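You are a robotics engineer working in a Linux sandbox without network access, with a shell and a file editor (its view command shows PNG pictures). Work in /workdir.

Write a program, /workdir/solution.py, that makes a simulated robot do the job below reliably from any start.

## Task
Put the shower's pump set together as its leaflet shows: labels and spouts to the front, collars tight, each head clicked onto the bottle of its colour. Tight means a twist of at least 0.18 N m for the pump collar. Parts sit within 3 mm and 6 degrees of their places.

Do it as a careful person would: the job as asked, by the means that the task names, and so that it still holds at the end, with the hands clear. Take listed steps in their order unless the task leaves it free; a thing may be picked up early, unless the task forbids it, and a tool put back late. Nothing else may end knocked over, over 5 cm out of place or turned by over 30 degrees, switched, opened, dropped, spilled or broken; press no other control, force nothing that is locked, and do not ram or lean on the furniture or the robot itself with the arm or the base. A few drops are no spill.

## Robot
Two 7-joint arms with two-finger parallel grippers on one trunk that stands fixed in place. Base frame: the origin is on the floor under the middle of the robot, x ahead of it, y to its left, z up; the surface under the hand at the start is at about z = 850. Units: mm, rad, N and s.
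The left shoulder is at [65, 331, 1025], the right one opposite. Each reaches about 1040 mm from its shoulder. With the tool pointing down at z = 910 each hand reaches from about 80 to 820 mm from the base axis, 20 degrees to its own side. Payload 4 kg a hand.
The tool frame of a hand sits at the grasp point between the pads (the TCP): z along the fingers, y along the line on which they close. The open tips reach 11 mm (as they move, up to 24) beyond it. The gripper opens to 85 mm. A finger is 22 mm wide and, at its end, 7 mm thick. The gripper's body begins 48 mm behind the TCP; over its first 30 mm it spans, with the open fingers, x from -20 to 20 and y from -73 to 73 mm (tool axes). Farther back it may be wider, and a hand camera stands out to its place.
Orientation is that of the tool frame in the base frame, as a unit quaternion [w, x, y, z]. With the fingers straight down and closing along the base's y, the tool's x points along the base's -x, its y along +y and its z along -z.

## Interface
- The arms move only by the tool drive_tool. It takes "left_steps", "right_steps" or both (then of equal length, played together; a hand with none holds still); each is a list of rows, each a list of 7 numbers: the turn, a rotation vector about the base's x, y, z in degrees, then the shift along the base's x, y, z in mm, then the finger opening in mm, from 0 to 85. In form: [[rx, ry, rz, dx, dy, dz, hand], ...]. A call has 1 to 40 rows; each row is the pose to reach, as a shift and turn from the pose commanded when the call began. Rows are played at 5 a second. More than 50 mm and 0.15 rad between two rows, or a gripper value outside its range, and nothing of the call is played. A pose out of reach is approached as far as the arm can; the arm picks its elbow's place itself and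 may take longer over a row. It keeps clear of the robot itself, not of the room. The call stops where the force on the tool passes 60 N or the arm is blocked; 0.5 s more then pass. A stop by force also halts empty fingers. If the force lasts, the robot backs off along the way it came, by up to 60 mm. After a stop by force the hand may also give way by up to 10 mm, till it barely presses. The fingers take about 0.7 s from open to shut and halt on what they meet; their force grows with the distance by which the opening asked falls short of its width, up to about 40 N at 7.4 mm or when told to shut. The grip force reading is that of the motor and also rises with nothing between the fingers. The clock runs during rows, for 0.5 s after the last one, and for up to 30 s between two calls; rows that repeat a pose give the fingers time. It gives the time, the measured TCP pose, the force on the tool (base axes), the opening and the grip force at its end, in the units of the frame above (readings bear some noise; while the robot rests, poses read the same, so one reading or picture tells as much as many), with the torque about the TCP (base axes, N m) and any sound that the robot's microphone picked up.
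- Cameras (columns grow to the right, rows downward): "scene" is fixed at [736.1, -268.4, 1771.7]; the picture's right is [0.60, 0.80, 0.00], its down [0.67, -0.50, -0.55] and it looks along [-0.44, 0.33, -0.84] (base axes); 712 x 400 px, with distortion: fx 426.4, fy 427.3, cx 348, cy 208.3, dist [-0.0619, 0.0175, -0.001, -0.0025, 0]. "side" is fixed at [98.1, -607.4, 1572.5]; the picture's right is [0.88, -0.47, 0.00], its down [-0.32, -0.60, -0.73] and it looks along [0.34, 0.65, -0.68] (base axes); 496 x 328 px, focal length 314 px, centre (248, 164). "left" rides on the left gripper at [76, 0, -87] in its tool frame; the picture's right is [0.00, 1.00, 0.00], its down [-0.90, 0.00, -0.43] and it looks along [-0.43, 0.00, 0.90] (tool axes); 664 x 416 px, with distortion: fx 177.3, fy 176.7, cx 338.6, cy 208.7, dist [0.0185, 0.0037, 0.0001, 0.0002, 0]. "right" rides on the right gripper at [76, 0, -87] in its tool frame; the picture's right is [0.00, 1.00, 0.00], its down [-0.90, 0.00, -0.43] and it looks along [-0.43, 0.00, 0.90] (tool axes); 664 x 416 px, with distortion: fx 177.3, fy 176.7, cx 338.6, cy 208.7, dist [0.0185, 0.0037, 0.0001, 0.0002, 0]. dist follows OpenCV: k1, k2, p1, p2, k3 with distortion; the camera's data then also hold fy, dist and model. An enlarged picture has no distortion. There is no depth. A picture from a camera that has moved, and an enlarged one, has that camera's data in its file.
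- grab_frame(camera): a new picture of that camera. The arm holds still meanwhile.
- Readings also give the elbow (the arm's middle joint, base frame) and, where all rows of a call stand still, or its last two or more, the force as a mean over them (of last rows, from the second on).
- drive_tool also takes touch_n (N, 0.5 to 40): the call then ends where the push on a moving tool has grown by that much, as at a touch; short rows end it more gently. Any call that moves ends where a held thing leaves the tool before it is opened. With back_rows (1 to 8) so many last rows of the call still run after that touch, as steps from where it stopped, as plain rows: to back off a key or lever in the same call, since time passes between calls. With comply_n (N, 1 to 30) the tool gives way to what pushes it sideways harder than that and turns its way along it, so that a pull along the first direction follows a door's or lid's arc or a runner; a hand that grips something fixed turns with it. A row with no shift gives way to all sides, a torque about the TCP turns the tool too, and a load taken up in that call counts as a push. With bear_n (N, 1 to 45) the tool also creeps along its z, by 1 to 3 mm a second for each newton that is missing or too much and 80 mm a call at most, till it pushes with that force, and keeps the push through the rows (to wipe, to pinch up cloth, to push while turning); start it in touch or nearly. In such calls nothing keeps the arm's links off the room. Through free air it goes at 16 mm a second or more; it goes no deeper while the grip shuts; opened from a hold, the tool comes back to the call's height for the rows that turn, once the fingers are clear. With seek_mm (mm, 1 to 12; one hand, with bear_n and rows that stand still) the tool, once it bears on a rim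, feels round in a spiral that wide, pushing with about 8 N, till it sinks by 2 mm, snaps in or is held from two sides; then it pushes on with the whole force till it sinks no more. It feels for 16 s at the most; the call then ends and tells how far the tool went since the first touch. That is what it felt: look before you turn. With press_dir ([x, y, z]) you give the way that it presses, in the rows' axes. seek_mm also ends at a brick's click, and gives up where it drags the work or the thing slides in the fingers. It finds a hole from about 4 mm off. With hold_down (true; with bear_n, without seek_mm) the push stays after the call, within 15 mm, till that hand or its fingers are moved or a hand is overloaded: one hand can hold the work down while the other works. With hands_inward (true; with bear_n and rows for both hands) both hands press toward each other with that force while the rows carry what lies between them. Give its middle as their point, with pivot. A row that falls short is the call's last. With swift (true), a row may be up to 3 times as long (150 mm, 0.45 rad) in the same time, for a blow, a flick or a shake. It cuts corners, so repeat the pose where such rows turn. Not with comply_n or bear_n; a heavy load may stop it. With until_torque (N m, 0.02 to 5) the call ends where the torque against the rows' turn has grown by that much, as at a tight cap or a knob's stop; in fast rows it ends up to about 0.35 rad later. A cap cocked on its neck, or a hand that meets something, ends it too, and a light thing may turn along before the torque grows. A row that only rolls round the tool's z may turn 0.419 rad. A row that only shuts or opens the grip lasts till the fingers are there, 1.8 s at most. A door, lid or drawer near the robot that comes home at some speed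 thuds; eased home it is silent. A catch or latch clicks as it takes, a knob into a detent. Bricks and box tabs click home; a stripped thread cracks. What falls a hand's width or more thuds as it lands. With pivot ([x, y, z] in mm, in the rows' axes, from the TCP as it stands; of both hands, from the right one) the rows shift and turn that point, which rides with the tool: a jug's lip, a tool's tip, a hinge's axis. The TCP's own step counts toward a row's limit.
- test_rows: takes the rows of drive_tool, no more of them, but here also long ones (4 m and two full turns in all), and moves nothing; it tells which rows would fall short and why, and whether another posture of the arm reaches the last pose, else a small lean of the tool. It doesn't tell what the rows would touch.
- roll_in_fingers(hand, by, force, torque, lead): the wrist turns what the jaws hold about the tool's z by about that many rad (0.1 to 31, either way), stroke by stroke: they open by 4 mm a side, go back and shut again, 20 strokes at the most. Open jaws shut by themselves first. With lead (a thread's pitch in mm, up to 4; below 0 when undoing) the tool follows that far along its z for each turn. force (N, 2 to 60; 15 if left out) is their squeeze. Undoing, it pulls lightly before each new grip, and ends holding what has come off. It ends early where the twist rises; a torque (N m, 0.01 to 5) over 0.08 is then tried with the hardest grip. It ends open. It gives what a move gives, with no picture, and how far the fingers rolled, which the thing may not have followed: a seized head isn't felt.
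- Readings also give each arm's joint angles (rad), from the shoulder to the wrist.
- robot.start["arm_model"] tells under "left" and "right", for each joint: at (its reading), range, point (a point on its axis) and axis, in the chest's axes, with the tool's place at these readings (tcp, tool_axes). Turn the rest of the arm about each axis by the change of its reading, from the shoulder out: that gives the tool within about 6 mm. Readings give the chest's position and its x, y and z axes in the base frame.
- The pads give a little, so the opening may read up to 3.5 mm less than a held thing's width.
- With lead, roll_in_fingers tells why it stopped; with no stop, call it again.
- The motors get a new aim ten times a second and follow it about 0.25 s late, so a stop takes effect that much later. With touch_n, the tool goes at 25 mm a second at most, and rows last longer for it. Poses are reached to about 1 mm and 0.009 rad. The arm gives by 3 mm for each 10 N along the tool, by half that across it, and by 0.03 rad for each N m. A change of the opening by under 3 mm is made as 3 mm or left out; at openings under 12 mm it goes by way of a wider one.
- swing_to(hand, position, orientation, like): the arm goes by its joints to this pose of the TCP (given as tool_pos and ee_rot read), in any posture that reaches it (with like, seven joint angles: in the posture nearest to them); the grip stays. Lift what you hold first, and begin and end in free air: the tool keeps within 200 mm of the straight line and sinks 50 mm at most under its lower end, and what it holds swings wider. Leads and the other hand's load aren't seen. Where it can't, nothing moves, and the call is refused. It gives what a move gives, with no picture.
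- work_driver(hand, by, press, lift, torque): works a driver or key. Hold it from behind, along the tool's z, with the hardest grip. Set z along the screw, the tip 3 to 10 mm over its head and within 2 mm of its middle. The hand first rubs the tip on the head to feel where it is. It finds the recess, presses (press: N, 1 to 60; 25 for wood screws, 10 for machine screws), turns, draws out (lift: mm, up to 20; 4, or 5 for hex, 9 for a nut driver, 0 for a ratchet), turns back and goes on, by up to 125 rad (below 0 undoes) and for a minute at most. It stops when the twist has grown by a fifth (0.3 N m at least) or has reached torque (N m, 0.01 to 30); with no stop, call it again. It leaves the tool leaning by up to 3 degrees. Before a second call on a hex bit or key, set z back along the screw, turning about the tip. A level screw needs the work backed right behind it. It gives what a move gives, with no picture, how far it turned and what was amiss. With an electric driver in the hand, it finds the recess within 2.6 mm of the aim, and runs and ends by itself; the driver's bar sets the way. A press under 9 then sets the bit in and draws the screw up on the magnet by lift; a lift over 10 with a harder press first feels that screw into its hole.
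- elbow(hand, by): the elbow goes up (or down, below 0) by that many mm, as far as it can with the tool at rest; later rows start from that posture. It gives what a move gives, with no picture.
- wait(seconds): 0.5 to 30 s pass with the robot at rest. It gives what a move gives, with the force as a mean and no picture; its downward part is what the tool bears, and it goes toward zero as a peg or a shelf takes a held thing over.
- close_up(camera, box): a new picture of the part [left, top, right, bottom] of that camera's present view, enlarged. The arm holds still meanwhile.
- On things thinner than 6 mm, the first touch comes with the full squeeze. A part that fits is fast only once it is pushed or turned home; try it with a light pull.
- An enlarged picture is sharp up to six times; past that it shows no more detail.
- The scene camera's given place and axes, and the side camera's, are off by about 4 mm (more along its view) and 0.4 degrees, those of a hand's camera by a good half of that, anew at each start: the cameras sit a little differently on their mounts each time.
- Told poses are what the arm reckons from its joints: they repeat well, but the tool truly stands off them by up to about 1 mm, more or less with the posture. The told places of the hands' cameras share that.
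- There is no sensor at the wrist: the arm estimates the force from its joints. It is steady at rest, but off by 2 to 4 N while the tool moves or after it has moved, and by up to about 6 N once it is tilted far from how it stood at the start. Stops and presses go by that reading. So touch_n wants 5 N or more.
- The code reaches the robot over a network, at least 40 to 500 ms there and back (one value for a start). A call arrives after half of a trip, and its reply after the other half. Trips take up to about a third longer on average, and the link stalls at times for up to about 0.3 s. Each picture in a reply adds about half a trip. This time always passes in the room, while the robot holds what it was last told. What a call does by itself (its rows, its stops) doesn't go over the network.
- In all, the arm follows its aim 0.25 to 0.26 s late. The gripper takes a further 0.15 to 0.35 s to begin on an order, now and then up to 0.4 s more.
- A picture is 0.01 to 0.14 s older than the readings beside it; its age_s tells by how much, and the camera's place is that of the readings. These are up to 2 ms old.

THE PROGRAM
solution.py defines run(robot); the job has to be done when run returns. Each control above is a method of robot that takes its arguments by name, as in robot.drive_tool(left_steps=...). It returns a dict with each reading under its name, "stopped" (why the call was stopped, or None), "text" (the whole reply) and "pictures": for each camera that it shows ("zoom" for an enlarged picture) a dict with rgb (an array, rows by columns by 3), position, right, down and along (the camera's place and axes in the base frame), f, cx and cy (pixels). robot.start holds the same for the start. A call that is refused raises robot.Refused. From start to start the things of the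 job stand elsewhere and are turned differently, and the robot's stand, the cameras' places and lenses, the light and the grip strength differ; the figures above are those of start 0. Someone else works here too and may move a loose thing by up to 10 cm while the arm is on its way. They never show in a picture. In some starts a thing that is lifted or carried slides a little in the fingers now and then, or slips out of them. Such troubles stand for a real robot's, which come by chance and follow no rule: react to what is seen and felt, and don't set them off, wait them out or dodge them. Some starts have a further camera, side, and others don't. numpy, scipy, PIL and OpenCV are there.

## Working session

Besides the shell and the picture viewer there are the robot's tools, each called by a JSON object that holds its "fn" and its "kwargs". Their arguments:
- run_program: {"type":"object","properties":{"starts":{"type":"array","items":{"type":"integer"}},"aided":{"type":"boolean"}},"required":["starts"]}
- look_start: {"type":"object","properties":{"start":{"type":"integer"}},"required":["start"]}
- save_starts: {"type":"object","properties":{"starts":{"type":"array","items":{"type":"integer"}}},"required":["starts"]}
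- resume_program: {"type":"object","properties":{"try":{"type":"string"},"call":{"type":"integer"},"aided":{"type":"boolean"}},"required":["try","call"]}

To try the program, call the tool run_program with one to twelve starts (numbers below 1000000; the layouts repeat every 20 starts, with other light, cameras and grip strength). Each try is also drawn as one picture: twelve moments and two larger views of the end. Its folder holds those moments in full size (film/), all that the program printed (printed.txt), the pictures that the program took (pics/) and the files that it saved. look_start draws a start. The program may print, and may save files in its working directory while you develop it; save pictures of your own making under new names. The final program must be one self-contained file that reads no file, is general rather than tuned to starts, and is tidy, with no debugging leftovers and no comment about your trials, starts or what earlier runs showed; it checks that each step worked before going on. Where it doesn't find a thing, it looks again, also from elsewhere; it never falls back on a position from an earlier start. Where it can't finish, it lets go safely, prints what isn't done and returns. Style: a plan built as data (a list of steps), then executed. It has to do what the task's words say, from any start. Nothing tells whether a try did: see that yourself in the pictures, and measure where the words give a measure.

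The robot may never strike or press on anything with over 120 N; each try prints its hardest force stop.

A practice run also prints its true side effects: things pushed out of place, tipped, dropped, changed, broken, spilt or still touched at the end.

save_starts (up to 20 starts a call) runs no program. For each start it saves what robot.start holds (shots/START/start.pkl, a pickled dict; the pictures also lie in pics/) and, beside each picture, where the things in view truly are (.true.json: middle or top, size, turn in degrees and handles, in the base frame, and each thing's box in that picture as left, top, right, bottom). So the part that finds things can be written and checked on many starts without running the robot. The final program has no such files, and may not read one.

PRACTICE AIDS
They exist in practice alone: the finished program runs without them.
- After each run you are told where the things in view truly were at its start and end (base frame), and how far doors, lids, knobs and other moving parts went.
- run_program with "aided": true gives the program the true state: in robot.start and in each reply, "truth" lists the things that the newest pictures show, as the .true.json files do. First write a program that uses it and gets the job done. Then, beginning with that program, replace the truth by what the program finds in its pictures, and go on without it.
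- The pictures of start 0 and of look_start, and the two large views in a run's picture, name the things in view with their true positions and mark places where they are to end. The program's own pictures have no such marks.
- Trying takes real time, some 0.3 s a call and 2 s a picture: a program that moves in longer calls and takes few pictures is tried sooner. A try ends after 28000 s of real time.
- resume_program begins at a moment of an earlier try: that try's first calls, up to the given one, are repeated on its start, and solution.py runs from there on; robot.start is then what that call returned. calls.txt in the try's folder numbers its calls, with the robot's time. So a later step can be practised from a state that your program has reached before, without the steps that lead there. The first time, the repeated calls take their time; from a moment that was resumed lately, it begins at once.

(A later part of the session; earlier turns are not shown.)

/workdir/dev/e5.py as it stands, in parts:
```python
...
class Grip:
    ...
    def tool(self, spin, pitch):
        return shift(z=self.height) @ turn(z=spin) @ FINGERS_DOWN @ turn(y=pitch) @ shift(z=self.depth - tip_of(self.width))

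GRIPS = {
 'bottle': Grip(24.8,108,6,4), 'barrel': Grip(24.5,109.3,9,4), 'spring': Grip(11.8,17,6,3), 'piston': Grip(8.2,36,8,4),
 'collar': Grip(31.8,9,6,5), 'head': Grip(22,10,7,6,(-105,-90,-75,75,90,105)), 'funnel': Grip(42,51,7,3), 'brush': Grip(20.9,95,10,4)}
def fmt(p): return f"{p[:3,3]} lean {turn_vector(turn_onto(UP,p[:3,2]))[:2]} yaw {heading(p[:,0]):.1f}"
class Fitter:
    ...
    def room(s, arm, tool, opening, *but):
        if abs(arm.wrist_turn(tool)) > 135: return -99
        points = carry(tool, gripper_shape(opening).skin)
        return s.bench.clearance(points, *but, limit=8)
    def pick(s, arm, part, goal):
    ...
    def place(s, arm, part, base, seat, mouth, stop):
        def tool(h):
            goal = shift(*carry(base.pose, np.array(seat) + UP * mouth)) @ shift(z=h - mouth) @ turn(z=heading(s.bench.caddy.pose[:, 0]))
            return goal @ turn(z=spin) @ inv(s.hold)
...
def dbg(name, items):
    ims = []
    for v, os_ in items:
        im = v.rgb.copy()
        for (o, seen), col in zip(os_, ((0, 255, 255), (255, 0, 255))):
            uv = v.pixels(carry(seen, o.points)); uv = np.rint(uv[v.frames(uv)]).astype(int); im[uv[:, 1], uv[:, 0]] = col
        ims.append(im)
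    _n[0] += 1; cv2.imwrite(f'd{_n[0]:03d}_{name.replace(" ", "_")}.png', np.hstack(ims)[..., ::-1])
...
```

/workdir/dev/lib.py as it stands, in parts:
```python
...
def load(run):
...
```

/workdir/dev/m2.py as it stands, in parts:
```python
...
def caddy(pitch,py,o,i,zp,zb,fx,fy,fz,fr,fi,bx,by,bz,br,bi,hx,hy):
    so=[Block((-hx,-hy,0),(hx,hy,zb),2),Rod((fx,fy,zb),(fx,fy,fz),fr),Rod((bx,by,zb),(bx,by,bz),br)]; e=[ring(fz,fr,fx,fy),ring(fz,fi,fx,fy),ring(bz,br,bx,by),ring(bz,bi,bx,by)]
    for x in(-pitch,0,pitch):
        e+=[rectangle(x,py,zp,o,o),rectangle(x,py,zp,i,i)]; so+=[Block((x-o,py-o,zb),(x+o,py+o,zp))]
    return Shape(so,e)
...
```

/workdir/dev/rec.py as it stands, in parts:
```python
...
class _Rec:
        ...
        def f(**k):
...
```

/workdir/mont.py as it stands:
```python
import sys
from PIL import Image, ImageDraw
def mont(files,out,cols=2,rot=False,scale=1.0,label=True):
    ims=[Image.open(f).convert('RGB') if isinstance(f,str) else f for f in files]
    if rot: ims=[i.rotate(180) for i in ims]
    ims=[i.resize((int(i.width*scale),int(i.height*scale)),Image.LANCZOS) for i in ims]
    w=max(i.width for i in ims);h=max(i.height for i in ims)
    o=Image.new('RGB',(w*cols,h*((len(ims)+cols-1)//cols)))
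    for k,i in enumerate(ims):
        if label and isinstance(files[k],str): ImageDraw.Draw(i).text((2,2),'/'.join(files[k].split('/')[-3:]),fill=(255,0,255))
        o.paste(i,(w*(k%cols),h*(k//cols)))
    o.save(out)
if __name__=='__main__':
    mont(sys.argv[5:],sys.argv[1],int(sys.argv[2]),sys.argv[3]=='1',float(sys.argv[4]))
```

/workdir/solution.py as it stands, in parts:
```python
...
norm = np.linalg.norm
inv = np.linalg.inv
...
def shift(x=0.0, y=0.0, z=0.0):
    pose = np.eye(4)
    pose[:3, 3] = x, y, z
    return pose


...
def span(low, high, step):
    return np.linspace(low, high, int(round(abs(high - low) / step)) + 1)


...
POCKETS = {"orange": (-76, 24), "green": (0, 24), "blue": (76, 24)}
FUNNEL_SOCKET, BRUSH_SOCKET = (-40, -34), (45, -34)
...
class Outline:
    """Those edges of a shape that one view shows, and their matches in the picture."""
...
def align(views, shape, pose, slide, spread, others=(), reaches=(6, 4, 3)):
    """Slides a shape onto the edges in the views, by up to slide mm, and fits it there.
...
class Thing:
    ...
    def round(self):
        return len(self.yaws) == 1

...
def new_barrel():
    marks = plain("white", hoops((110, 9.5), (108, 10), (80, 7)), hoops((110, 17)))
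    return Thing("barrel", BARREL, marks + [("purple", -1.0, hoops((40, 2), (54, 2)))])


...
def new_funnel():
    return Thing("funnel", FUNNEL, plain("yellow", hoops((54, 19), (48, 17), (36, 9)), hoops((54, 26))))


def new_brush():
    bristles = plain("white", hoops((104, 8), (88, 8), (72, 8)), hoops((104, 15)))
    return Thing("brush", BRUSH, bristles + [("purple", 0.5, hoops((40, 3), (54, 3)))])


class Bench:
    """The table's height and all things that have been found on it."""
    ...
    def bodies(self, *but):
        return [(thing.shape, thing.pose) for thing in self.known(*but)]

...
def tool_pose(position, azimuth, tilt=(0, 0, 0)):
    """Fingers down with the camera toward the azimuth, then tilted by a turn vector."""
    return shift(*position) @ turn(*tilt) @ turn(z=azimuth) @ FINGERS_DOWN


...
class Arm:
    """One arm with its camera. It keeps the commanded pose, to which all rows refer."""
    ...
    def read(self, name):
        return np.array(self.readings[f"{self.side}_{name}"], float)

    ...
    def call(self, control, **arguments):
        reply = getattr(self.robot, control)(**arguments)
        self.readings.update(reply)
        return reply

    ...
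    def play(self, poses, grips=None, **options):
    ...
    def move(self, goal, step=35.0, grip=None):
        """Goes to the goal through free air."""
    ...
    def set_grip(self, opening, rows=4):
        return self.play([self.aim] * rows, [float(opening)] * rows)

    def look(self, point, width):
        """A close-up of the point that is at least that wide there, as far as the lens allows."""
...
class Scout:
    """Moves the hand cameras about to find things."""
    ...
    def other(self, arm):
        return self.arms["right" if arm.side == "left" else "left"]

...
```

```bash
cd /workdir && ls runs/014_start1 | head -80 && tail -30 runs/014_start1/out.txt | cut -c1-260 && tail -5 runs/014_start1/calls.txt && ls v pics
```

```text
calls.txt
d001_orange_bottle.png
d002_orange_bottle.png
d003_orange_bottle_end.png
d004_green_bottle.png
d005_green_bottle.png
d006_green_bottle_end.png
d007_blue_bottle.png
d008_blue_bottle.png
d009_blue_bottle_end.png
d010_barrel.png
d011_barrel.png
d012_barrel_end.png
d013_barrel.png
d014_barrel.png
d015_barrel_end.png
d016_barrel.png
d017_barrel.png
d018_barrel_end.png
d019_spring.png
d020_spring.png
d021_spring_end.png
d022_spring.png
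d023_spring.png
d024_spring_end.png
d025_spring.png
d026_spring.png
d027_spring_end.png
d028_piston.png
d029_piston.png
d030_piston_end.png
d031_piston.png
d032_piston.png
d033_piston_end.png
d034_piston.png
d035_piston.png
d036_piston_end.png
film
film.png
log.pkl
out.txt
pics
printed.txt
solution.py
state.pkl
   # 325 drive r  t 523.3 [216.5, -201.9, 942.4] F [-0.1, 0.5, 0.8] Tz 0.06 op 18.0 0.0 j7 -0.62 
   # 326 pic right
PICK piston [ 217.4  -201.63  850.18] lean [ 0.03 -0.05] yaw -0.0 moved [0.59 0.09 0.  ] 0.9163939031687404
   # 327 drive r {'touch_n': 8} t 526.4 [217.2, -201.4, 902.0] F [0.6, -0.5, 0.7] Tz 0.19 op 18.0 0.0 j7 -0.663 
   # 328 drive r  t 528.8 [217.3, -201.4, 902.2] F [0.7, -0.4, 0.8] Tz 0.13 op 8.3 30.4 j7 -0.672 
grasp error [-0.05  0.26  0.14]
   # 329 drive r  t 530.8 [217.2, -201.6, 947.1] F [-1.2, -0.9, 0.4] Tz -0.2 op 8.3 30.7 j7 -0.623 
   # 330 drive r  t 532.9 [217.3, -202.0, 1092.1] F [-0.2, 0.3, 0.8] Tz -0.21 op 8.3 30.3 j7 -0.572 
   # 331 drive r  t 535.4 [394.2, -3.2, 1091.8] F [-0.3, -0.8, 0.7] Tz -0.03 op 8.3 30.5 j7 -0.876 
   # 332 drive r  t 536.8 [394.1, -3.8, 1051.4] F [0.0, 0.6, 0.6] Tz 0.05 op 8.3 29.9 j7 -0.881 
   # 333 pic right
   # 334 pic left
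MEAS piston hold [-0.48  0.01  0.22 -0.17  0.25  0.  ] base [-0.71 -0.33  0.37] off [ 0.57  0.03 -0.33] [0.85, 0.8, 0.92, 0.81] [119, 96, 136, 104]
   # 335 drive r  t 539.0 [394.2, -4.0, 1041.3] F [-0.2, -0.2, 2.0] Tz 0.24 op 8.3 30.5 j7 -0.883 
   # 336 pic right
   # 337 pic left
MEAS piston hold [ 0.21 -0.02 -0.28 -0.06 -0.07  0.  ] base [ 0.46 -0.2   0.06] off [ 0.14  0.15 -0.41] [0.79, 0.74, 0.91, 0.72] [107, 99, 137, 104]
   # 338 drive r  t 540.9 [394.1, -3.9, 1040.5] F [-0.3, -0.3, 2.2] Tz 0.15 op 8.3 30.4 j7 -0.883 
   # 339 drive r  t 541.8 [394.2, -4.0, 1038.4] F [-0.6, 0.0, 3.1] Tz 0.14 op 8.3 29.8 j7 -0.883 
homed 1 [ 0.01  0.09 -0.  ] [ 0.05 -0.1   0.  ]
   # 340 drive r {'touch_n': 6} t 544.6 [394.6, -4.1, 1025.1] F [-0.2, 0.3, 1.2] Tz 0.1 op 8.3 30.2 j7 -0.885 
DOWN piston foot error [ 0.41 -0.01 -0.04] False
   # 341 drive r  t 546.7 [394.6, -4.1, 1025.1] F [-0.2, 0.3, 1.2] Tz 0.1 op 18.0 0.0 j7 -0.885 
   # 342 drive r  t 548.8 [394.5, -4.2, 1070.4] F [-1.0, -0.4, 0.5] Tz -0.03 op 18.0 0.0 j7 -0.874 
   # 343 pic right
   # 344 pic left
   TRUTH {'name': 'pump piston', 'centre': [394.0, -4.0, 990.0], 'size': [12.0, 12.0, 44.0], 'yaw': -135.0, 'tilt': 0, 'foot_top_z': [968.0, 1012.0]}
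   TRUTH {'name': 'pump barrel', 'centre': [394.0, -4.0, 929.0], 'size': [24.0, 23.0, 110.0], 'yaw': -89.0, 'tilt': 0, 'foot_top_z': [874.0, 984.0]}
   TRUTH {'name': 'pump spring', 'centre': [393.0, -4.0, 957.0], 'size': [12.0, 12.0, 22.0], 'yaw': -160.0, 'tilt': 0, 'foot_top_z': [946.0, 968.0]}
   TRUTH {'name': 'empty body wash bottle', 'centre': [393.0, -4.0, 925.0], 'size': [52.0, 52.0, 114.0], 'yaw': -90.0, 'tilt': 0, 'foot_top_z': [868.0, 982.0]}
340 544.6 s drive_tool
341 546.7 s drive_tool
342 548.8 s drive_tool
343 549.0 s close_up
344 549.4 s close_up
pics:

v:
a.png
```

View /workdir/start0/pics/000_scene.png

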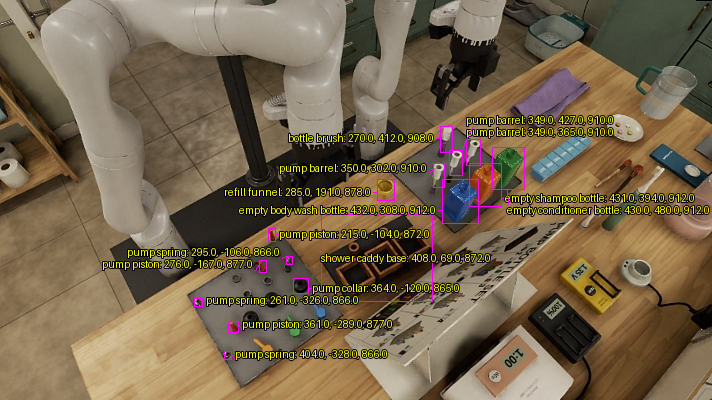

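```bash
cd /workdir && cat > dev/e7.py <<'EOF'


def restore(robot, run, n):
    log = _pickle.load(open(f'/workdir/runs/{run}/log.pkl', 'rb'))
    R = dict(robot.start); arms = {s: Arm(robot, s, R) for s in ('left', 'right')}; b = Bench(); sc = Scout(arms, b)
    left = [*map(new_bottle, POCKETS), new_brush(), new_funnel()] + [new_barrel() for _ in POCKETS]
    right = [*map(new_head, POCKETS)] + [f() for f in (new_collar, new_piston, new_spring) for _ in POCKETS]
    b.parts = left + right
    cams, things, b.table = _pickle.load(open(f'/workdir/runs/{run}/state.pkl', 'rb'))
    for t, (name, pose) in zip([b.caddy, b.leaflet, *b.trays.values(), *b.parts], things):
        assert t.name == name; t.pose = pose
    R.update(robot.wait(seconds=0.5))
    for s, a in arms.items():
        a.camera.mount, a.camera.gains = cams[s]; a.aim = a.pose; a.grip = min(85., a.opening)
    return arms, b, sc, left, right
def save(arms, b):
    _pickle.dump(({s: (a.camera.mount, a.camera.gains) for s, a in arms.items()}, [(t.name, t.pose) for t in [b.caddy, b.leaflet, *b.trays.values(), *b.parts]], b.table), open('state.pkl', 'wb'))
def truth(arm, p):
    for t in arm.readings.get('truth', []):
        if norm(np.array(t['centre'][:2]) - p[:2]) < 25: print('   TRUTH', t)
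def check(F, arm, part, name):
    vs = [a.look(part.middle, 100) for a in (arm, F.scout.other(arm))]
    p, sh = align(vs, part.shape, part.pose, 2, (1, 1, 3, .5, .5, 0 if part.round else 3), F.bench.bodies(part), (12, 8, 5, 3))
    print('CHECK', name, fmt(p), sh); truth(arm, p[:3, 3])
    dbg(name, [(v, [(Outline(v, part.shape, p, F.bench.bodies(part)), inv(v.pose) @ p)]) for v in vs])
def run(robot):
    arms, b, sc, left, right = restore(robot, '014_start1', 344); L, Rt = arms.values(); F = Fitter(arms, b, sc)
    try:
        for k in (2, 1):
            collar, piston, bottle = right[3 + k], right[6 + k], left[k]
            F.pick(Rt, collar, None)
            F.place(Rt, collar, piston, (0, 0, 2), 44, None)
            bias = shift(*((Rt.aim - F.tool(46))[:3, 3] * (1, 1, 0)))
            Rt.play([bias @ F.tool(h) for h in span(44, 0, 1.5)], touch_n=6)
            print('COLLAR AT', fmt(inv(bottle.pose) @ Rt.pose @ F.hold)); collar.pose = Rt.pose @ F.hold
            check(F, Rt, collar, 'collar_on')
            if k == 1:
                Rt.set_grip(42); check(F, Rt, collar, 'collar_loose')
            for i in range(6):
                r = Rt.call('roll_in_fingers', hand='right', by=3.0 if k == 2 else 15, lead=3.0, torque=0.25, force=15); Rt.aim = Rt.pose; Rt.grip = Rt.opening
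                print('COLLAR AT', fmt(inv(bottle.pose) @ Rt.pose @ F.hold)); collar.pose = Rt.pose @ F.hold
                check(F, Rt, collar, f'collar_turn{i}')
                if r['stopped'] or 'tight' in r['text'] or k == 1: break
            Rt.move(shift(z=60) @ Rt.aim, 10); check(F, Rt, collar, 'collar_end')
    finally: save(arms, b)
EOF
python - <<'EOF'
s=open('/workdir/dev/rec.py').read()
print(len(s))
EOF
echo '["014_start1", 0]' > dev/resume.json && cat src/*.py dev/e5.py dev/e7.py dev/rec.py > solution.py && python -c "import solution"
```

```text
2838
```

{"fn": "resume_program", "kwargs": {"try": "014_start1", "call": 344, "aided": true}}

```text
start 1: the program ran to its end; ended at 832 s after 76 calls; force stops 0; side effects: none; picture: runs/015_start1/film.png
truly, at the start (base frame, mm): shower caddy base middle [370.0, 72.0, 872.0], turned -90.0 degrees; pump barrel middle [351.0, 249.0, 910.0], turned -90.0 degrees; pump spring middle [235.0, -147.0, 866.0], turned 173.0 degrees; pump piston middle [217.0, -202.0, 872.0], turned -136.0 degrees; empty shampoo bottle middle [432.0, 340.0, 912.0], turned -90.0 degrees; pump barrel middle [350.0, 311.0, 910.0], turned -90.0 degrees; pump spring middle [320.0, -243.0, 866.0], turned 66.0 degrees; pump piston middle [270.0, -328.0, 877.0], turned 138.0 degrees; empty conditioner bottle middle [432.0, 426.0, 912.0], turned -90.0 degrees; pump barrel middle [351.0, 375.0, 910.0], turned -90.0 degrees; pump spring middle [430.0, -399.0, 861.0], turned -158.0 degrees; pump piston middle [318.0, -347.0, 877.0], turned 26.0 degrees; empty body wash bottle middle [415.0, 255.0, 912.0], turned -164.0 degrees; refill funnel middle [237.0, 147.0, 878.0], turned -36.0 degrees; bottle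 brush middle [272.0, 360.0, 908.0], turned -90.0 degrees; pump collar middle [364.0, -170.0, 865.0], turned -90.0 degrees
truly, at the end (base frame, mm): shower caddy base middle [370.0, 72.0, 872.0], turned -90.0 degrees; pump barrel middle [394.0, 72.0, 929.0], turned -91.0 degrees; pump spring middle [394.0, 72.0, 957.0], turned -176.0 degrees; pump piston middle [394.0, -4.0, 990.0], turned -135.0 degrees; empty shampoo bottle middle [393.0, 149.0, 925.0], turned -90.0 degrees; pump barrel middle [394.0, -4.0, 929.0], turned -88.0 degrees; pump spring middle [291.0, -236.0, 866.0], turned 62.0 degrees; pump piston middle [394.0, 72.0, 990.0], turned 143.0 degrees; empty conditioner bottle middle [394.0, 72.0, 925.0], turned -91.0 degrees; pump barrel middle [393.0, 150.0, 929.0], turned -90.0 degrees; pump spring middle [394.0, -4.0, 957.0], turned -161.0 degrees; pump piston middle [393.0, 149.0, 994.0], turned 27.0 degrees; empty body wash bottle middle [394.0, -4.0, 925.0], turned -89.0 degrees; refill funnel middle [237.0, 147.0, 878.0], turned -36.0 degrees; bottle brush middle [272.0, 360.0, 908.0], turned -90.0 degrees; pump collar middle [364.0, -170.0, 865.0], turned -90.0 degrees
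```

```bash
cd /workdir && grep -v " pic " runs/015_start1/out.txt | grep -v TRUTH | cut -c1-420; ls runs/015_start1
```

```text
   # 1 wait r {'seconds': 0.5} t 551.0 [394.5, -4.4, 1070.3] F [-1.0, -0.4, 0.6] Tz -0.03 op 18.0 0.0 j7 -0.874 
   # 2 drive r  t 552.1 [394.5, -4.7, 1079.9] F [0.6, 0.5, -1.3] Tz -0.22 op 18.0 0.1 j7 -0.871 
   # 3 drive r  t 554.5 [363.7, -234.7, 1079.5] F [-0.9, 0.3, -0.1] Tz -0.08 op 42.1 0.0 j7 -0.302 
   # 4 drive r  t 556.8 [363.6, -234.7, 920.7] F [0.0, 0.2, 2.2] Tz 0.02 op 42.1 0.2 j7 -0.347 
PICK collar [ 364.42 -234.8   855.21] lean [ 0.   -0.03] yaw 0.0 moved [ 0.49 -0.15 -0.  ] 0.9546360621534066
   # 6 drive r {'touch_n': 8} t 559.8 [364.3, -234.2, 881.3] F [0.0, -0.2, 1.7] Tz 0.26 op 42.1 0.0 j7 -0.37 
   # 7 drive r  t 562.2 [364.4, -234.2, 881.5] F [-0.3, -0.3, 1.2] Tz 0.17 op 32.0 21.3 j7 -0.361 
grasp error [-0.01  0.6   0.3 ]
   # 8 drive r  t 564.1 [364.3, -234.6, 926.6] F [0.2, 0.2, 0.3] Tz -0.15 op 32.0 22.0 j7 -0.335 
   # 9 drive r  t 566.2 [364.4, -234.9, 1066.5] F [-0.8, 0.1, -1.3] Tz -0.08 op 32.0 21.3 j7 -0.302 
   # 10 drive r  t 568.6 [393.6, -3.9, 1065.9] F [-1.2, -1.0, 0.9] Tz 0.02 op 32.0 21.9 j7 -0.874 
   # 11 drive r  t 569.7 [394.6, -4.3, 1055.9] F [0.4, 1.3, 1.5] Tz 0.13 op 32.0 22.1 j7 -0.876 
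MEAS collar hold [-0.09  0.06  0.13  0.    0.33  0.  ] base [-0.02 -0.2  -0.06] off [-0.3   0.68 -0.76] [0.93, 0.8, 0.86, 0.85] [24, 103, 192, 102]
   # 14 drive r  t 572.3 [394.5, -4.3, 1044.8] F [-0.2, 0.8, 0.3] Tz 0.12 op 32.0 22.3 j7 -0.88 
MEAS collar hold [ 0.15  0.   -0.19  0.03  0.05  0.  ] base [-0.01  0.6  -0.63] off [-0.26 -0.15 -0.08] [0.63, 0.84, 0.87, 0.87] [8, 103, 192, 102]
   # 17 drive r  t 574.2 [393.6, -3.8, 1043.2] F [-0.4, 0.6, 1.6] Tz 0.12 op 32.0 22.2 j7 -0.874 
   # 18 drive r  t 575.2 [393.8, -3.4, 1042.3] F [-0.3, 0.5, 1.5] Tz 0.05 op 32.0 21.4 j7 -0.874 
   # 19 drive r  t 576.1 [394.2, -4.1, 1043.2] F [-0.5, 0.4, 0.7] Tz -0.07 op 32.0 21.9 j7 -0.874 
   # 20 drive r  t 577.1 [394.1, -3.6, 1041.8] F [-0.6, 0.7, 0.7] Tz -0.01 op 32.0 22.1 j7 -0.874 
homed 3 [0.02 0.14 0.  ] [0.35 0.04 0.  ]
   # 21 drive r {'touch_n': 6} t 583.2 [394.0, -3.7, 1004.7] F [-0.4, 0.3, 1.9] Tz 0.13 op 32.0 22.0 j7 -0.883 stopped in row 27 (right hand): touch
COLLAR AT [ -0.82   0.56 110.32] lean [-0.18 -0.19] yaw 90.6
CHECK collar_on [393.49  -3.58 977.96] lean [-0.02  0.18] yaw -0.1 0.5895924530824433
   # 24 roll_ r {'by': 3.0, 'lead': 3.0, 'torque': 0.25, 'force': 15} t 602.8 [394.1, -3.9, 1003.8] F [-0.1, -0.7, 0.1] Tz 0.01 op 47.9 0.1 j7 -1.693 fingers rolled: 3.002 | strokes: 3
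COLLAR AT [ -0.62   0.35 109.42] lean [-1.05 -0.17] yaw 38.4
CHECK collar_turn0 [393.16  -2.83 976.02] lean [0.06 0.58] yaw -52.3 0.7614274011725563
   # 27 roll_ r {'by': 3.0, 'lead': 3.0, 'torque': 0.25, 'force': 15} t 621.4 [395.5, -3.4, 1003.2] F [-0.2, 0.5, -0.2] Tz -0.08 op 47.9 0.1 j7 -2.498 fingers rolled: 3.002 | strokes: 2
COLLAR AT [ -1.18   1.72 108.82] lean [-1.2   0.05] yaw -13.3
CHECK collar_turn1 [393.31  -3.21 974.47] lean [0.22 0.86] yaw -104.0 0.8568362544986848
   # 30 roll_ r {'by': 3.0, 'lead': 3.0, 'torque': 0.25, 'force': 15} t 647.6 [394.2, -3.7, 1002.6] F [0.0, 1.3, 0.1] Tz 0.02 op 47.9 0.1 j7 -2.363 fingers rolled: 3.002 | strokes: 3
COLLAR AT [ -0.9    0.58 108.22] lean [-0.85  0.1 ] yaw -5.2
CHECK collar_turn2 [393.49  -2.94 973.2 ] lean [0.26 0.38] yaw -95.9 0.8448031102539998
   # 33 roll_ r {'by': 3.0, 'lead': 3.0, 'torque': 0.25, 'force': 15} t 668.0 [394.4, -4.1, 1001.4] F [-0.5, 0.4, 1.8] Tz 0.08 op 47.9 0.2 j7 -3.042 fingers rolled: 3.002 | strokes: 2
COLLAR AT [ -0.67   0.88 107.02] lean [-0.62  0.66] yaw -57.4
CHECK collar_turn3 [393.55  -2.99 971.76] lean [0.53 0.45] yaw -148.1 0.7386759028206455
   # 36 roll_ r {'by': 3.0, 'lead': 3.0, 'torque': 0.25, 'force': 15} t 696.1 [393.6, -4.5, 1000.9] F [-0.5, 1.9, 0.2] Tz -0.08 op 47.9 0.1 j7 -2.71 fingers rolled: 3.002 | strokes: 3
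COLLAR AT [ -0.02   0.21 106.52] lean [-0.36  0.09] yaw -49.4
CHECK collar_turn4 [393.71  -3.14 970.4 ] lean [0.11 0.37] yaw -140.1 0.7423219356338672
   # 39 roll_ r {'by': 3.0, 'lead': 3.0, 'torque': 0.25, 'force': 15} t 721.1 [393.3, -4.6, 1000.6] F [1.1, 0.3, 0.8] Tz -0.05 op 47.5 0.1 j7 -0.787 fingers rolled: 0.733 | strokes: 3 | stopped: the twist at the wrist rose to the torque asked for
COLLAR AT [ -0.02   0.14 106.22] lean [0.37 0.05] yaw 75.2
CHECK collar_turn5 [393.97  -3.63 970.69] lean [ 0.09 -0.31] yaw -15.5 0.6352656912922604
   # 42 drive r  t 724.2 [393.3, -5.3, 1060.8] F [-0.5, -1.3, -0.9] Tz -0.3 op 47.5 0.1 j7 -0.82 
CHECK collar_end [393.75  -3.4  969.93] lean [ 0.06 -0.37] yaw -15.5 0.8479752188188129
   # 45 drive r  t 726.4 [393.3, -4.7, 1080.5] F [-0.9, 0.0, -1.6] Tz -0.17 op 47.5 0.0 j7 -0.829 
   # 46 drive r  t 729.3 [363.7, -300.0, 1079.4] F [-0.4, 0.6, -0.4] Tz 0.01 op 41.8 0.1 j7 -0.115 
   # 47 drive r  t 731.6 [364.3, -299.9, 921.2] F [0.2, 0.5, 0.7] Tz 0.0 op 41.8 0.0 j7 0.147 
PICK collar [ 364.39 -299.97  855.18] lean [-0.02 -0.02] yaw -0.0 moved [ 0.5  -0.36 -0.  ] 0.9439227486291705
   # 49 drive r {'touch_n': 8} t 734.8 [364.2, -299.4, 881.4] F [-0.6, 0.1, 0.5] Tz 0.12 op 41.8 0.0 j7 0.264 
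   # 50 drive r  t 737.1 [364.1, -299.3, 881.5] F [-0.4, 0.0, 0.6] Tz 0.12 op 32.0 22.3 j7 0.264 
grasp error [-0.28  0.66  0.33]
   # 51 drive r  t 739.0 [364.5, -300.0, 926.2] F [-1.2, -1.4, 0.0] Tz -0.21 op 32.0 22.3 j7 0.127 
   # 52 drive r  t 741.2 [365.1, -299.7, 1066.5] F [1.2, 0.8, 0.2] Tz -0.2 op 32.0 21.8 j7 -0.119 
   # 53 drive r  t 744.3 [392.7, 73.1, 1066.0] F [0.4, -1.0, -0.2] Tz -0.03 op 32.0 22.4 j7 -0.665 
   # 54 drive r  t 745.5 [392.5, 72.6, 1054.7] F [0.1, -0.7, 1.1] Tz 0.1 op 32.0 22.3 j7 -0.66 
MEAS collar hold [ 0.05 -0.04 -0.22 -0.02  0.42  0.  ] base [ 2.32  0.12 -0.  ] off [-2.1   1.53  0.18] [0.96, 0.75, 0.86, 0.34] [26, 104, 192, 97]
   # 57 drive r  t 748.0 [394.5, 72.9, 1045.1] F [1.2, -0.6, 0.4] Tz 0.19 op 32.0 22.1 j7 -0.651 
MEAS collar hold [-0.14  0.02  0.16 -0.09 -0.1   0.  ] base [0.04 0.2  0.2 ] off [-1.93  1.43 -0.03] [0.98, 0.82, 0.86, 0.36] [12, 104, 192, 99]
   # 60 drive r  t 749.9 [395.3, 73.5, 1043.7] F [1.1, 0.2, 1.9] Tz 0.0 op 32.0 21.9 j7 -0.649 
   # 61 drive r  t 750.8 [394.8, 72.9, 1042.5] F [0.6, 1.8, 1.2] Tz -0.06 op 32.0 22.0 j7 -0.649 
   # 62 drive r  t 751.7 [396.0, 72.4, 1043.6] F [0.7, 1.6, 0.8] Tz -0.09 op 32.0 21.9 j7 -0.648 
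   # 63 drive r  t 752.7 [394.8, 72.9, 1042.5] F [0.2, 1.2, 1.0] Tz -0.02 op 32.0 22.3 j7 -0.649 
   # 64 drive r  t 753.6 [395.0, 72.9, 1043.7] F [0.2, 0.6, 0.8] Tz -0.07 op 32.0 21.5 j7 -0.649 
homed 4 [-0.25  0.1   0.  ] [ 0.06 -0.25  0.  ]
   # 65 drive r {'touch_n': 6} t 759.1 [395.1, 73.1, 1010.5] F [-0.2, 0.9, 2.6] Tz 0.07 op 32.0 22.1 j7 -0.639 stopped in row 24 (right hand): touch
COLLAR AT [ -0.39   2.24 116.72] lean [-0.28  0.17] yaw 90.5
CHECK collar_on [394.86  73.21 983.94] lean [0.16 0.38] yaw 0.0 0.6552980979978478
   # 68 drive r  t 762.1 [395.1, 73.1, 1010.7] F [-0.3, 1.0, 2.2] Tz 0.06 op 42.1 0.0 j7 -0.639 
CHECK collar_loose [397.71  71.74 984.6 ] lean [0.07 0.31] yaw 0.0 0.358640856900405
   # 71 roll_ r {'by': 15, 'lead': 3.0, 'torque': 0.25, 'force': 15} t 827.4 [394.0, 71.9, 1005.2] F [0.9, -0.9, 1.3] Tz -0.09 op 47.9 0.0 j7 -3.063 fingers rolled: 14.992 | strokes: 6
COLLAR AT [  1.11   1.04 111.42] lean [-0.13 -0.29] yaw -49.1
CHECK collar_turn0 [393.84  72.27 977.92] lean [-0.35  0.12] yaw -139.7 0.312466195972019
   # 74 drive r  t 830.7 [394.1, 71.3, 1065.2] F [0.2, -0.1, -0.1] Tz -0.15 op 47.9 0.1 j7 -3.061 
CHECK collar_end [392.06  71.02 978.06] lean [-0.23 -0.1 ] yaw -139.7 0.44194114681226127
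calls.txt
d001_collar.png
d002_collar.png
d003_collar_on.png
d004_collar_turn0.png
d005_collar_turn1.png
d006_collar_turn2.png
d007_collar_turn3.png
d008_collar_turn4.png
d009_collar_turn5.png
d010_collar_end.png
d011_collar.png
d012_collar.png
d013_collar_on.png
d014_collar_loose.png
d015_collar_turn0.png
d016_collar_end.png
film
film.png
log.pkl
out.txt
pics
printed.txt
solution.py
state.pkl
```

```bash
cd /workdir && rm -f v/*.png; cd runs/015_start1 && python ../../mont.py ../../v/a.png 1 0 1 d003* d010* d012* && python ../../mont.py ../../v/b.png 1 0 1 d013* d014* d016*
```

```text
(no output)
```

View /workdir/v/a.png

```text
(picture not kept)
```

View /workdir/v/b.png

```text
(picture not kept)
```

```bash
cd /workdir && tail -3 runs/015_start1/calls.txt && cat > dev/e8.py <<'EOF'


def run(robot):
    arms, b, sc, left, right = restore(robot, '015_start1', 0); L, Rt = arms.values(); F = Fitter(arms, b, sc)
    try:
        for k in (1, 2):
            right[3 + k].pose = left[k].pose @ shift(z=102.3); right[6 + k].pose = left[k].pose @ shift(z=100)
        Rt.move(tool_pose((*left[1].pose[:2, 3], 1030), 0)); Rt.move(tool_pose((*left[1].pose[:2, 3], 998), 0), 5)
        for i in range(2):
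            Rt.call('roll_in_fingers', hand='right', by=6, lead=3.0, torque=0.3, force=15); Rt.aim = Rt.pose; Rt.grip = Rt.opening
        Rt.move(shift(z=60) @ Rt.aim, 10); check(F, Rt, right[4], 'collar_end')
        for k in (2, 1):
            head, collar, piston, bottle = right[k], right[3 + k], right[6 + k], left[k]
            F.pick(Rt, head, bottle.pose @ shift(z=136))
            Rt.set_grip(0)
            F.place(Rt, head, collar, (0, 0, 21), 21, None)
            bias = shift(*((Rt.aim - F.tool(23))[:3, 3] * (1, 1, 0)))
            if k == 2:
                for h in span(22, -12, 2):
                    r = Rt.play([bias @ F.tool(h)] * 3)
                    print('HEAD AT', h, fmt(inv(bottle.pose) @ Rt.pose @ F.hold))
                    if abs(Rt.read('wrist_force')[2]) > 42: break
            else:
                Rt.play([bias @ F.tool(h) for h in span(22, -15, 1.5)], touch_n=35)
                print('HEAD AT', fmt(inv(bottle.pose) @ Rt.pose @ F.hold))
            head.pose = Rt.pose @ F.hold; check(F, Rt, head, 'head_pressed')
            Rt.play([bias @ F.tool(h) for h in span(0, 12, 2)]); print('HEAD AT', fmt(inv(bottle.pose) @ Rt.pose @ F.hold)); head.pose = Rt.pose @ F.hold
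            Rt.set_grip(34); Rt.move(shift(z=45) @ Rt.aim, 10); check(F, Rt, head, 'head_end')
        for part, xy, mouth in ((left[3], BRUSH_SOCKET, 28), (left[4], FUNNEL_SOCKET, 24)):
            print(part.name, fmt(part.pose))
            g = GRIPS[part.name]
            for pitch in (0, 15, 30, 45):
                print(pitch, [round(F.room(L, b.caddy.pose @ shift(*xy, 16) @ g.tool(spin, s * pitch), g.width + 10, part)) for s in (1, -1) for spin in range(0, 360, 30)])
    finally: save(arms, b)
EOF
cat src/*.py dev/e5.py dev/e7.py dev/e8.py dev/rec.py > solution.py && python -c "import solution"
```

```text
418 830.7 s drive_tool
419 831.1 s close_up
420 831.5 s close_up
```

{"fn": "resume_program", "kwargs": {"try": "015_start1", "call": 420, "aided": true}}

```text
start 1: the program ran to its end; ended at 927 s after 49 calls; force stops 0; side effects: none; picture: runs/016_start1/film.png
truly, at the start (base frame, mm): shower caddy base middle [370.0, 72.0, 872.0], turned -90.0 degrees; pump barrel middle [351.0, 249.0, 910.0], turned -90.0 degrees; pump spring middle [235.0, -147.0, 866.0], turned 173.0 degrees; pump piston middle [217.0, -202.0, 872.0], turned -136.0 degrees; empty shampoo bottle middle [432.0, 340.0, 912.0], turned -90.0 degrees; pump barrel middle [350.0, 311.0, 910.0], turned -90.0 degrees; pump spring middle [320.0, -243.0, 866.0], turned 66.0 degrees; pump piston middle [270.0, -328.0, 877.0], turned 138.0 degrees; empty conditioner bottle middle [432.0, 426.0, 912.0], turned -90.0 degrees; pump barrel middle [351.0, 375.0, 910.0], turned -90.0 degrees; pump spring middle [430.0, -399.0, 861.0], turned -158.0 degrees; pump piston middle [318.0, -347.0, 877.0], turned 26.0 degrees; empty body wash bottle middle [415.0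, 255.0, 912.0], turned -164.0 degrees; refill funnel middle [237.0, 147.0, 878.0], turned -36.0 degrees; bottle brush middle [272.0, 360.0, 908.0], turned -90.0 degrees; pump collar middle [364.0, -170.0, 865.0], turned -90.0 degrees
truly, at the end (base frame, mm): shower caddy base middle [370.0, 72.0, 872.0], turned -90.0 degrees; pump barrel middle [394.0, 72.0, 929.0], turned -88.0 degrees; pump piston middle [393.0, -4.0, 990.0], turned -136.0 degrees; empty shampoo bottle middle [393.0, 149.0, 925.0], turned -90.0 degrees; pump barrel middle [393.0, -4.0, 929.0], turned -89.0 degrees; pump spring middle [291.0, -236.0, 866.0], turned 62.0 degrees; pump piston middle [394.0, 72.0, 990.0], turned 146.0 degrees; empty conditioner bottle middle [394.0, 72.0, 925.0], turned -88.0 degrees; pump barrel middle [393.0, 150.0, 929.0], turned -90.0 degrees; pump piston middle [393.0, 149.0, 994.0], turned 27.0 degrees; empty body wash bottle middle [393.0, -4.0, 925.0], turned -90.0 degrees; refill funnel middle [237.0, 147.0, 878.0], turned -36.0 degrees; bottle brush middle [272.0, 360.0, 908.0], turned -90.0 degrees; pump collar middle [364.0, -170.0, 865.0], turned -90.0 degrees; orange pump head middle [428.0, -319.0, 864.0], turned -156.0 degrees; pump collar middle [393.0, -4.0, 981.0], turned 82.0 degrees
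Traceback (most recent call last):
  File "solution.py", line 1276, in run
    try: _run(r)
         ~~~~^^^
  File "solution.py", line 1232, in run
    Rt.set_grip(34); Rt.move(shift(z=45) @ Rt.aim, 10); check(F, Rt, head, 'head_end')
                     ~~~~~~~^^^^^^^^^^^^^^^^^^^^^^^^^^
  File "solution.py", line 900, in move
    raise Trouble(f"the {self.side} arm fell short of its goal")
<run_path>.Trouble: the right arm fell short of its goal
```

```bash
cd /workdir && grep -v " pic " runs/016_start1/out.txt | grep -v TRUTH | cut -c1-300; ls runs/016_start1
```

```text
   # 1 wait r {'seconds': 0.5} t 832.9 [394.0, 71.4, 1065.1] F [0.2, -0.1, -0.2] Tz -0.16 op 47.9 0.1 j7 -3.061 
   # 2 drive r  t 837.5 [393.5, 72.1, 1029.3] F [0.0, 0.5, 0.0] Tz 0.05 op 47.9 0.1 j7 -0.829 
   # 3 drive r  t 839.8 [392.9, 73.0, 997.2] F [-0.2, 0.1, 1.6] Tz 0.04 op 47.9 0.1 j7 -0.831 
   # 4 roll_ r {'by': 6, 'lead': 3.0, 'torque': 0.3, 'force': 15} t 855.0 [393.3, 72.3, 997.6] F [-1.2, 0.4, 0.1] Tz -0.17 op 47.2 0.1 j7 -0.801 fingers rolled: 0.733 | strokes: 2 | stopped: the twist at the wrist rose to the torque asked for
   # 5 roll_ r {'by': 6, 'lead': 3.0, 'torque': 0.3, 'force': 15} t 867.1 [392.9, 72.5, 997.6] F [1.0, -0.6, 1.7] Tz 0.01 op 46.4 0.0 j7 -0.935 fingers rolled: 0.035 | strokes: 2 | stopped: the twist at the wrist rose to the torque asked for
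   # 6 drive r  t 869.2 [392.9, 72.4, 1057.6] F [0.8, 0.0, 0.1] Tz -0.15 op 46.4 0.0 j7 -0.942 
CHECK collar_end [393.67  72.7  969.95] lean [ 0.15 -0.07] yaw -90.5 0.8969541278315091
   # 9 drive r  t 871.4 [393.3, 71.8, 1080.6] F [-0.7, -0.2, 1.7] Tz -0.11 op 46.4 0.0 j7 -0.942 
   # 10 drive r  t 873.9 [445.2, -169.9, 1080.4] F [-1.1, 1.4, 0.9] Tz 0.05 op 32.4 0.0 j7 -0.264 
   # 11 drive r  t 876.2 [445.6, -169.1, 921.3] F [1.0, 0.0, 1.5] Tz 0.14 op 32.4 0.0 j7 -0.227 
PICK blue head [ 446.26 -169.55  855.22] lean [-0.01 -0.01] yaw -85.0 moved [ 0.48  0.12 -0.01] 0.9554773222487878
   # 13 drive r {'touch_n': 8} t 879.2 [446.0, -169.2, 882.1] F [-1.3, 0.5, 1.1] Tz 0.22 op 32.4 0.1 j7 -0.215 
   # 14 drive r  t 881.6 [446.1, -169.1, 882.3] F [-1.2, 0.5, 1.1] Tz 0.22 op 22.0 22.5 j7 -0.215 
grasp error [-0.16  0.45  0.43]
   # 15 drive r  t 883.5 [446.1, -169.5, 927.5] F [-1.4, -0.1, 0.4] Tz -0.1 op 22.0 21.7 j7 -0.23 
   # 16 drive r  t 885.0 [446.0, -169.6, 927.4] F [-1.4, -0.1, 0.4] Tz -0.1 op 22.0 36.8 j7 -0.23 
   # 17 drive r  t 887.2 [446.2, -169.4, 1066.8] F [0.3, -1.1, 0.3] Tz -0.05 op 22.0 36.9 j7 -0.26 
   # 18 drive r  t 889.2 [392.8, -4.1, 1066.9] F [-0.1, -0.9, 0.5] Tz 0.07 op 22.0 36.9 j7 -0.745 
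   # 19 drive r  t 890.4 [393.0, -4.6, 1054.4] F [0.0, 1.1, 0.4] Tz 0.11 op 22.0 36.9 j7 -0.754 
MEAS blue head hold [-0.14  0.02  0.03 -0.02  0.22 -0.39] base [ 0.4   0.84 -0.09] off [ 0.08  0.13 -0.48] [0.75, 0.86, 0.93, 0.88] [55, 148, 168, 62]
   # 22 drive r  t 892.8 [393.6, -3.7, 1044.7] F [-0.9, 0.2, 1.5] Tz 0.06 op 22.0 36.5 j7 -0.754 
MEAS blue head hold [ 0.   -0.    0.   -0.01  0.02 -0.03] base [-0.17 -0.01 -0.04] off [ 0.22  0.09 -0.42] [0.79, 0.83, 0.92, 0.89] [68, 148, 168, 62]
   # 25 drive r  t 894.7 [394.1, -3.9, 1042.6] F [-1.6, 1.1, 0.7] Tz 0.13 op 22.0 36.7 j7 -0.745 
   # 26 drive r  t 895.7 [394.0, -3.8, 1042.0] F [-1.5, 0.6, 1.0] Tz 0.16 op 22.0 36.7 j7 -0.745 
homed 1 [ 0.21 -0.06  0.  ] [-0.16  0.08  0.  ]
   # 27 drive r  t 897.0 [394.1, -3.8, 1040.9] F [-0.8, 0.9, 1.1] Tz 0.25 op 22.0 36.3 j7 -0.745 
HEAD AT 22.0 [ -0.82   0.56 145.63] lean [-0.46 -0.03] yaw 0.8
   # 28 drive r  t 898.3 [394.0, -3.6, 1038.3] F [0.0, 0.5, 0.2] Tz 0.19 op 22.0 36.8 j7 -0.745 
HEAD AT 20.0 [ -1.02   0.46 143.03] lean [-0.46 -0.03] yaw 0.8
   # 29 drive r  t 899.7 [394.1, -3.6, 1036.4] F [0.3, 0.7, 0.1] Tz 0.2 op 22.0 37.1 j7 -0.745 
HEAD AT 18.0 [ -1.02   0.55 141.13] lean [-0.46 -0.03] yaw 0.8
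   # 30 drive r  t 901.0 [394.1, -3.6, 1034.4] F [0.4, 0.5, -0.2] Tz 0.11 op 22.0 36.6 j7 -0.745 
HEAD AT 16.0 [ -1.01   0.55 139.13] lean [-0.46 -0.03] yaw 0.8
   # 31 drive r  t 902.3 [394.2, -3.8, 1032.4] F [0.1, 0.3, -0.5] Tz 0.08 op 22.0 36.9 j7 -0.745 
HEAD AT 14.0 [ -0.81   0.64 137.13] lean [-0.46 -0.03] yaw 0.8
   # 32 drive r  t 903.7 [394.1, -3.6, 1031.6] F [0.5, 0.6, 2.7] Tz 0.16 op 22.0 37.0 j7 -0.745 
HEAD AT 12.0 [ -1.01   0.59 136.33] lean [-0.34 -0.03] yaw 0.8
   # 33 drive r  t 905.0 [394.2, -3.5, 1031.5] F [0.3, 0.4, 5.8] Tz 0.17 op 22.0 37.3 j7 -0.745 
HEAD AT 10.0 [ -1.16   0.75 136.23] lean [-0.23  0.09] yaw 0.8
   # 34 drive r  t 906.4 [394.4, -3.2, 1031.4] F [0.0, 0.0, 9.0] Tz 0.17 op 22.0 37.4 j7 -0.745 
HEAD AT 8.0 [ -1.52   0.94 136.13] lean [-0.23  0.2 ] yaw 0.8
   # 35 drive r  t 907.7 [394.3, -3.4, 1031.4] F [0.2, 0.4, 11.9] Tz 0.16 op 22.0 37.5 j7 -0.745 
HEAD AT 6.0 [ -1.32   0.95 136.13] lean [-0.    0.21] yaw 0.8
   # 36 drive r  t 909.1 [394.2, -3.5, 1030.2] F [-0.4, -2.2, 26.6] Tz 0.18 op 22.0 37.1 j7 -0.757 heard: snap
HEAD AT 4.0 [ -1.27   1.01 134.93] lean [0.34 0.32] yaw 0.3
   # 37 drive r  t 910.4 [394.5, -3.2, 1023.0] F [-0.2, -3.7, 29.8] Tz 0.14 op 22.0 35.5 j7 -0.754 
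HEAD AT 2.0 [ -1.4    1.24 127.73] lean [ 0.23 -0.02] yaw 0.7
   # 38 drive r  t 911.9 [394.4, -3.2, 1020.6] F [0.1, -2.7, 30.0] Tz 0.15 op 22.0 35.5 j7 -0.754 
HEAD AT 0.0 [ -1.34   1.14 125.33] lean [ 0.23 -0.14] yaw 0.7
   # 39 drive r  t 913.2 [394.4, -2.8, 1018.5] F [-0.4, -3.2, 29.8] Tz 0.15 op 21.6 35.9 j7 -0.754 
HEAD AT -2.0 [ -1.74   1.13 123.23] lean [ 0.23 -0.14] yaw 0.7
   # 40 drive r  t 914.6 [394.6, -2.7, 1016.6] F [-1.3, -3.4, 29.6] Tz 0.19 op 21.6 35.7 j7 -0.754 
HEAD AT -4.0 [ -1.84   1.32 121.33] lean [ 0.23 -0.14] yaw 0.7
   # 41 drive r  t 915.9 [394.6, -2.9, 1014.8] F [-1.0, -2.2, 29.2] Tz 0.21 op 21.6 35.7 j7 -0.754 
HEAD AT -6.0 [ -1.69   1.37 119.53] lean [ 0.34 -0.02] yaw 0.7
   # 42 drive r  t 917.2 [394.6, -2.8, 1012.8] F [-0.8, -2.5, 30.8] Tz 0.18 op 21.6 35.1 j7 -0.754 
HEAD AT -8.0 [ -1.78   1.37 117.53] lean [ 0.34 -0.02] yaw 0.7
   # 43 drive r  t 918.6 [394.6, -2.7, 1012.8] F [-1.3, -2.8, 33.6] Tz 0.16 op 21.6 34.7 j7 -0.754 
HEAD AT -10.0 [ -1.88   1.37 117.53] lean [ 0.34 -0.02] yaw 0.7
   # 44 drive r  t 919.9 [394.6, -2.7, 1012.7] F [-1.8, -3.2, 36.9] Tz 0.15 op 21.6 35.2 j7 -0.754 
HEAD AT -12.0 [ -1.88   1.37 117.43] lean [ 0.34 -0.02] yaw 0.7
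CHECK head_pressed [394.97  -1.35 984.67] lean [ 0.05 -0.53] yaw -89.9 0.21889948399768258
   # 47 drive r  t 923.0 [393.5, -3.8, 1013.0] F [2.6, 0.4, 8.1] Tz 0.06 op 21.6 35.5 j7 -0.75 
HEAD AT [ -0.66  -0.15 117.74] lean [-0.57 -0.26] yaw 0.7
   # 48 drive r  t 925.4 [393.6, -3.8, 1013.0] F [0.3, -0.6, 1.4] Tz 0.07 op 34.6 0.1 j7 -0.752 
   # 49 drive r  t 927.3 [390.8, -4.8, 1054.8] F [1.1, -0.7, 0.4] Tz -0.19 op 34.6 0.0 j7 -0.759 
Traceback (most recent call last):
  File "solution.py", line 1276, in run
    try: _run(r)
         ~~~~^^^
  File "solution.py", line 1232, in run
    Rt.set_grip(34); Rt.move(shift(z=45) @ Rt.aim, 10); check(F, Rt, head, 'head_end')
                     ~~~~~~~^^^^^^^^^^^^^^^^^^^^^^^^^^
  File "solution.py", line 900, in move
    raise Trouble(f"the {self.side} arm fell short of its goal")
<run_path>.Trouble: the right arm fell short of its goal
calls.txt
d001_collar_end.png
d002_blue_head.png
d003_blue_head.png
d004_head_pressed.png
film
film.png
log.pkl
out.txt
pics
printed.txt
solution.py
state.pkl
```

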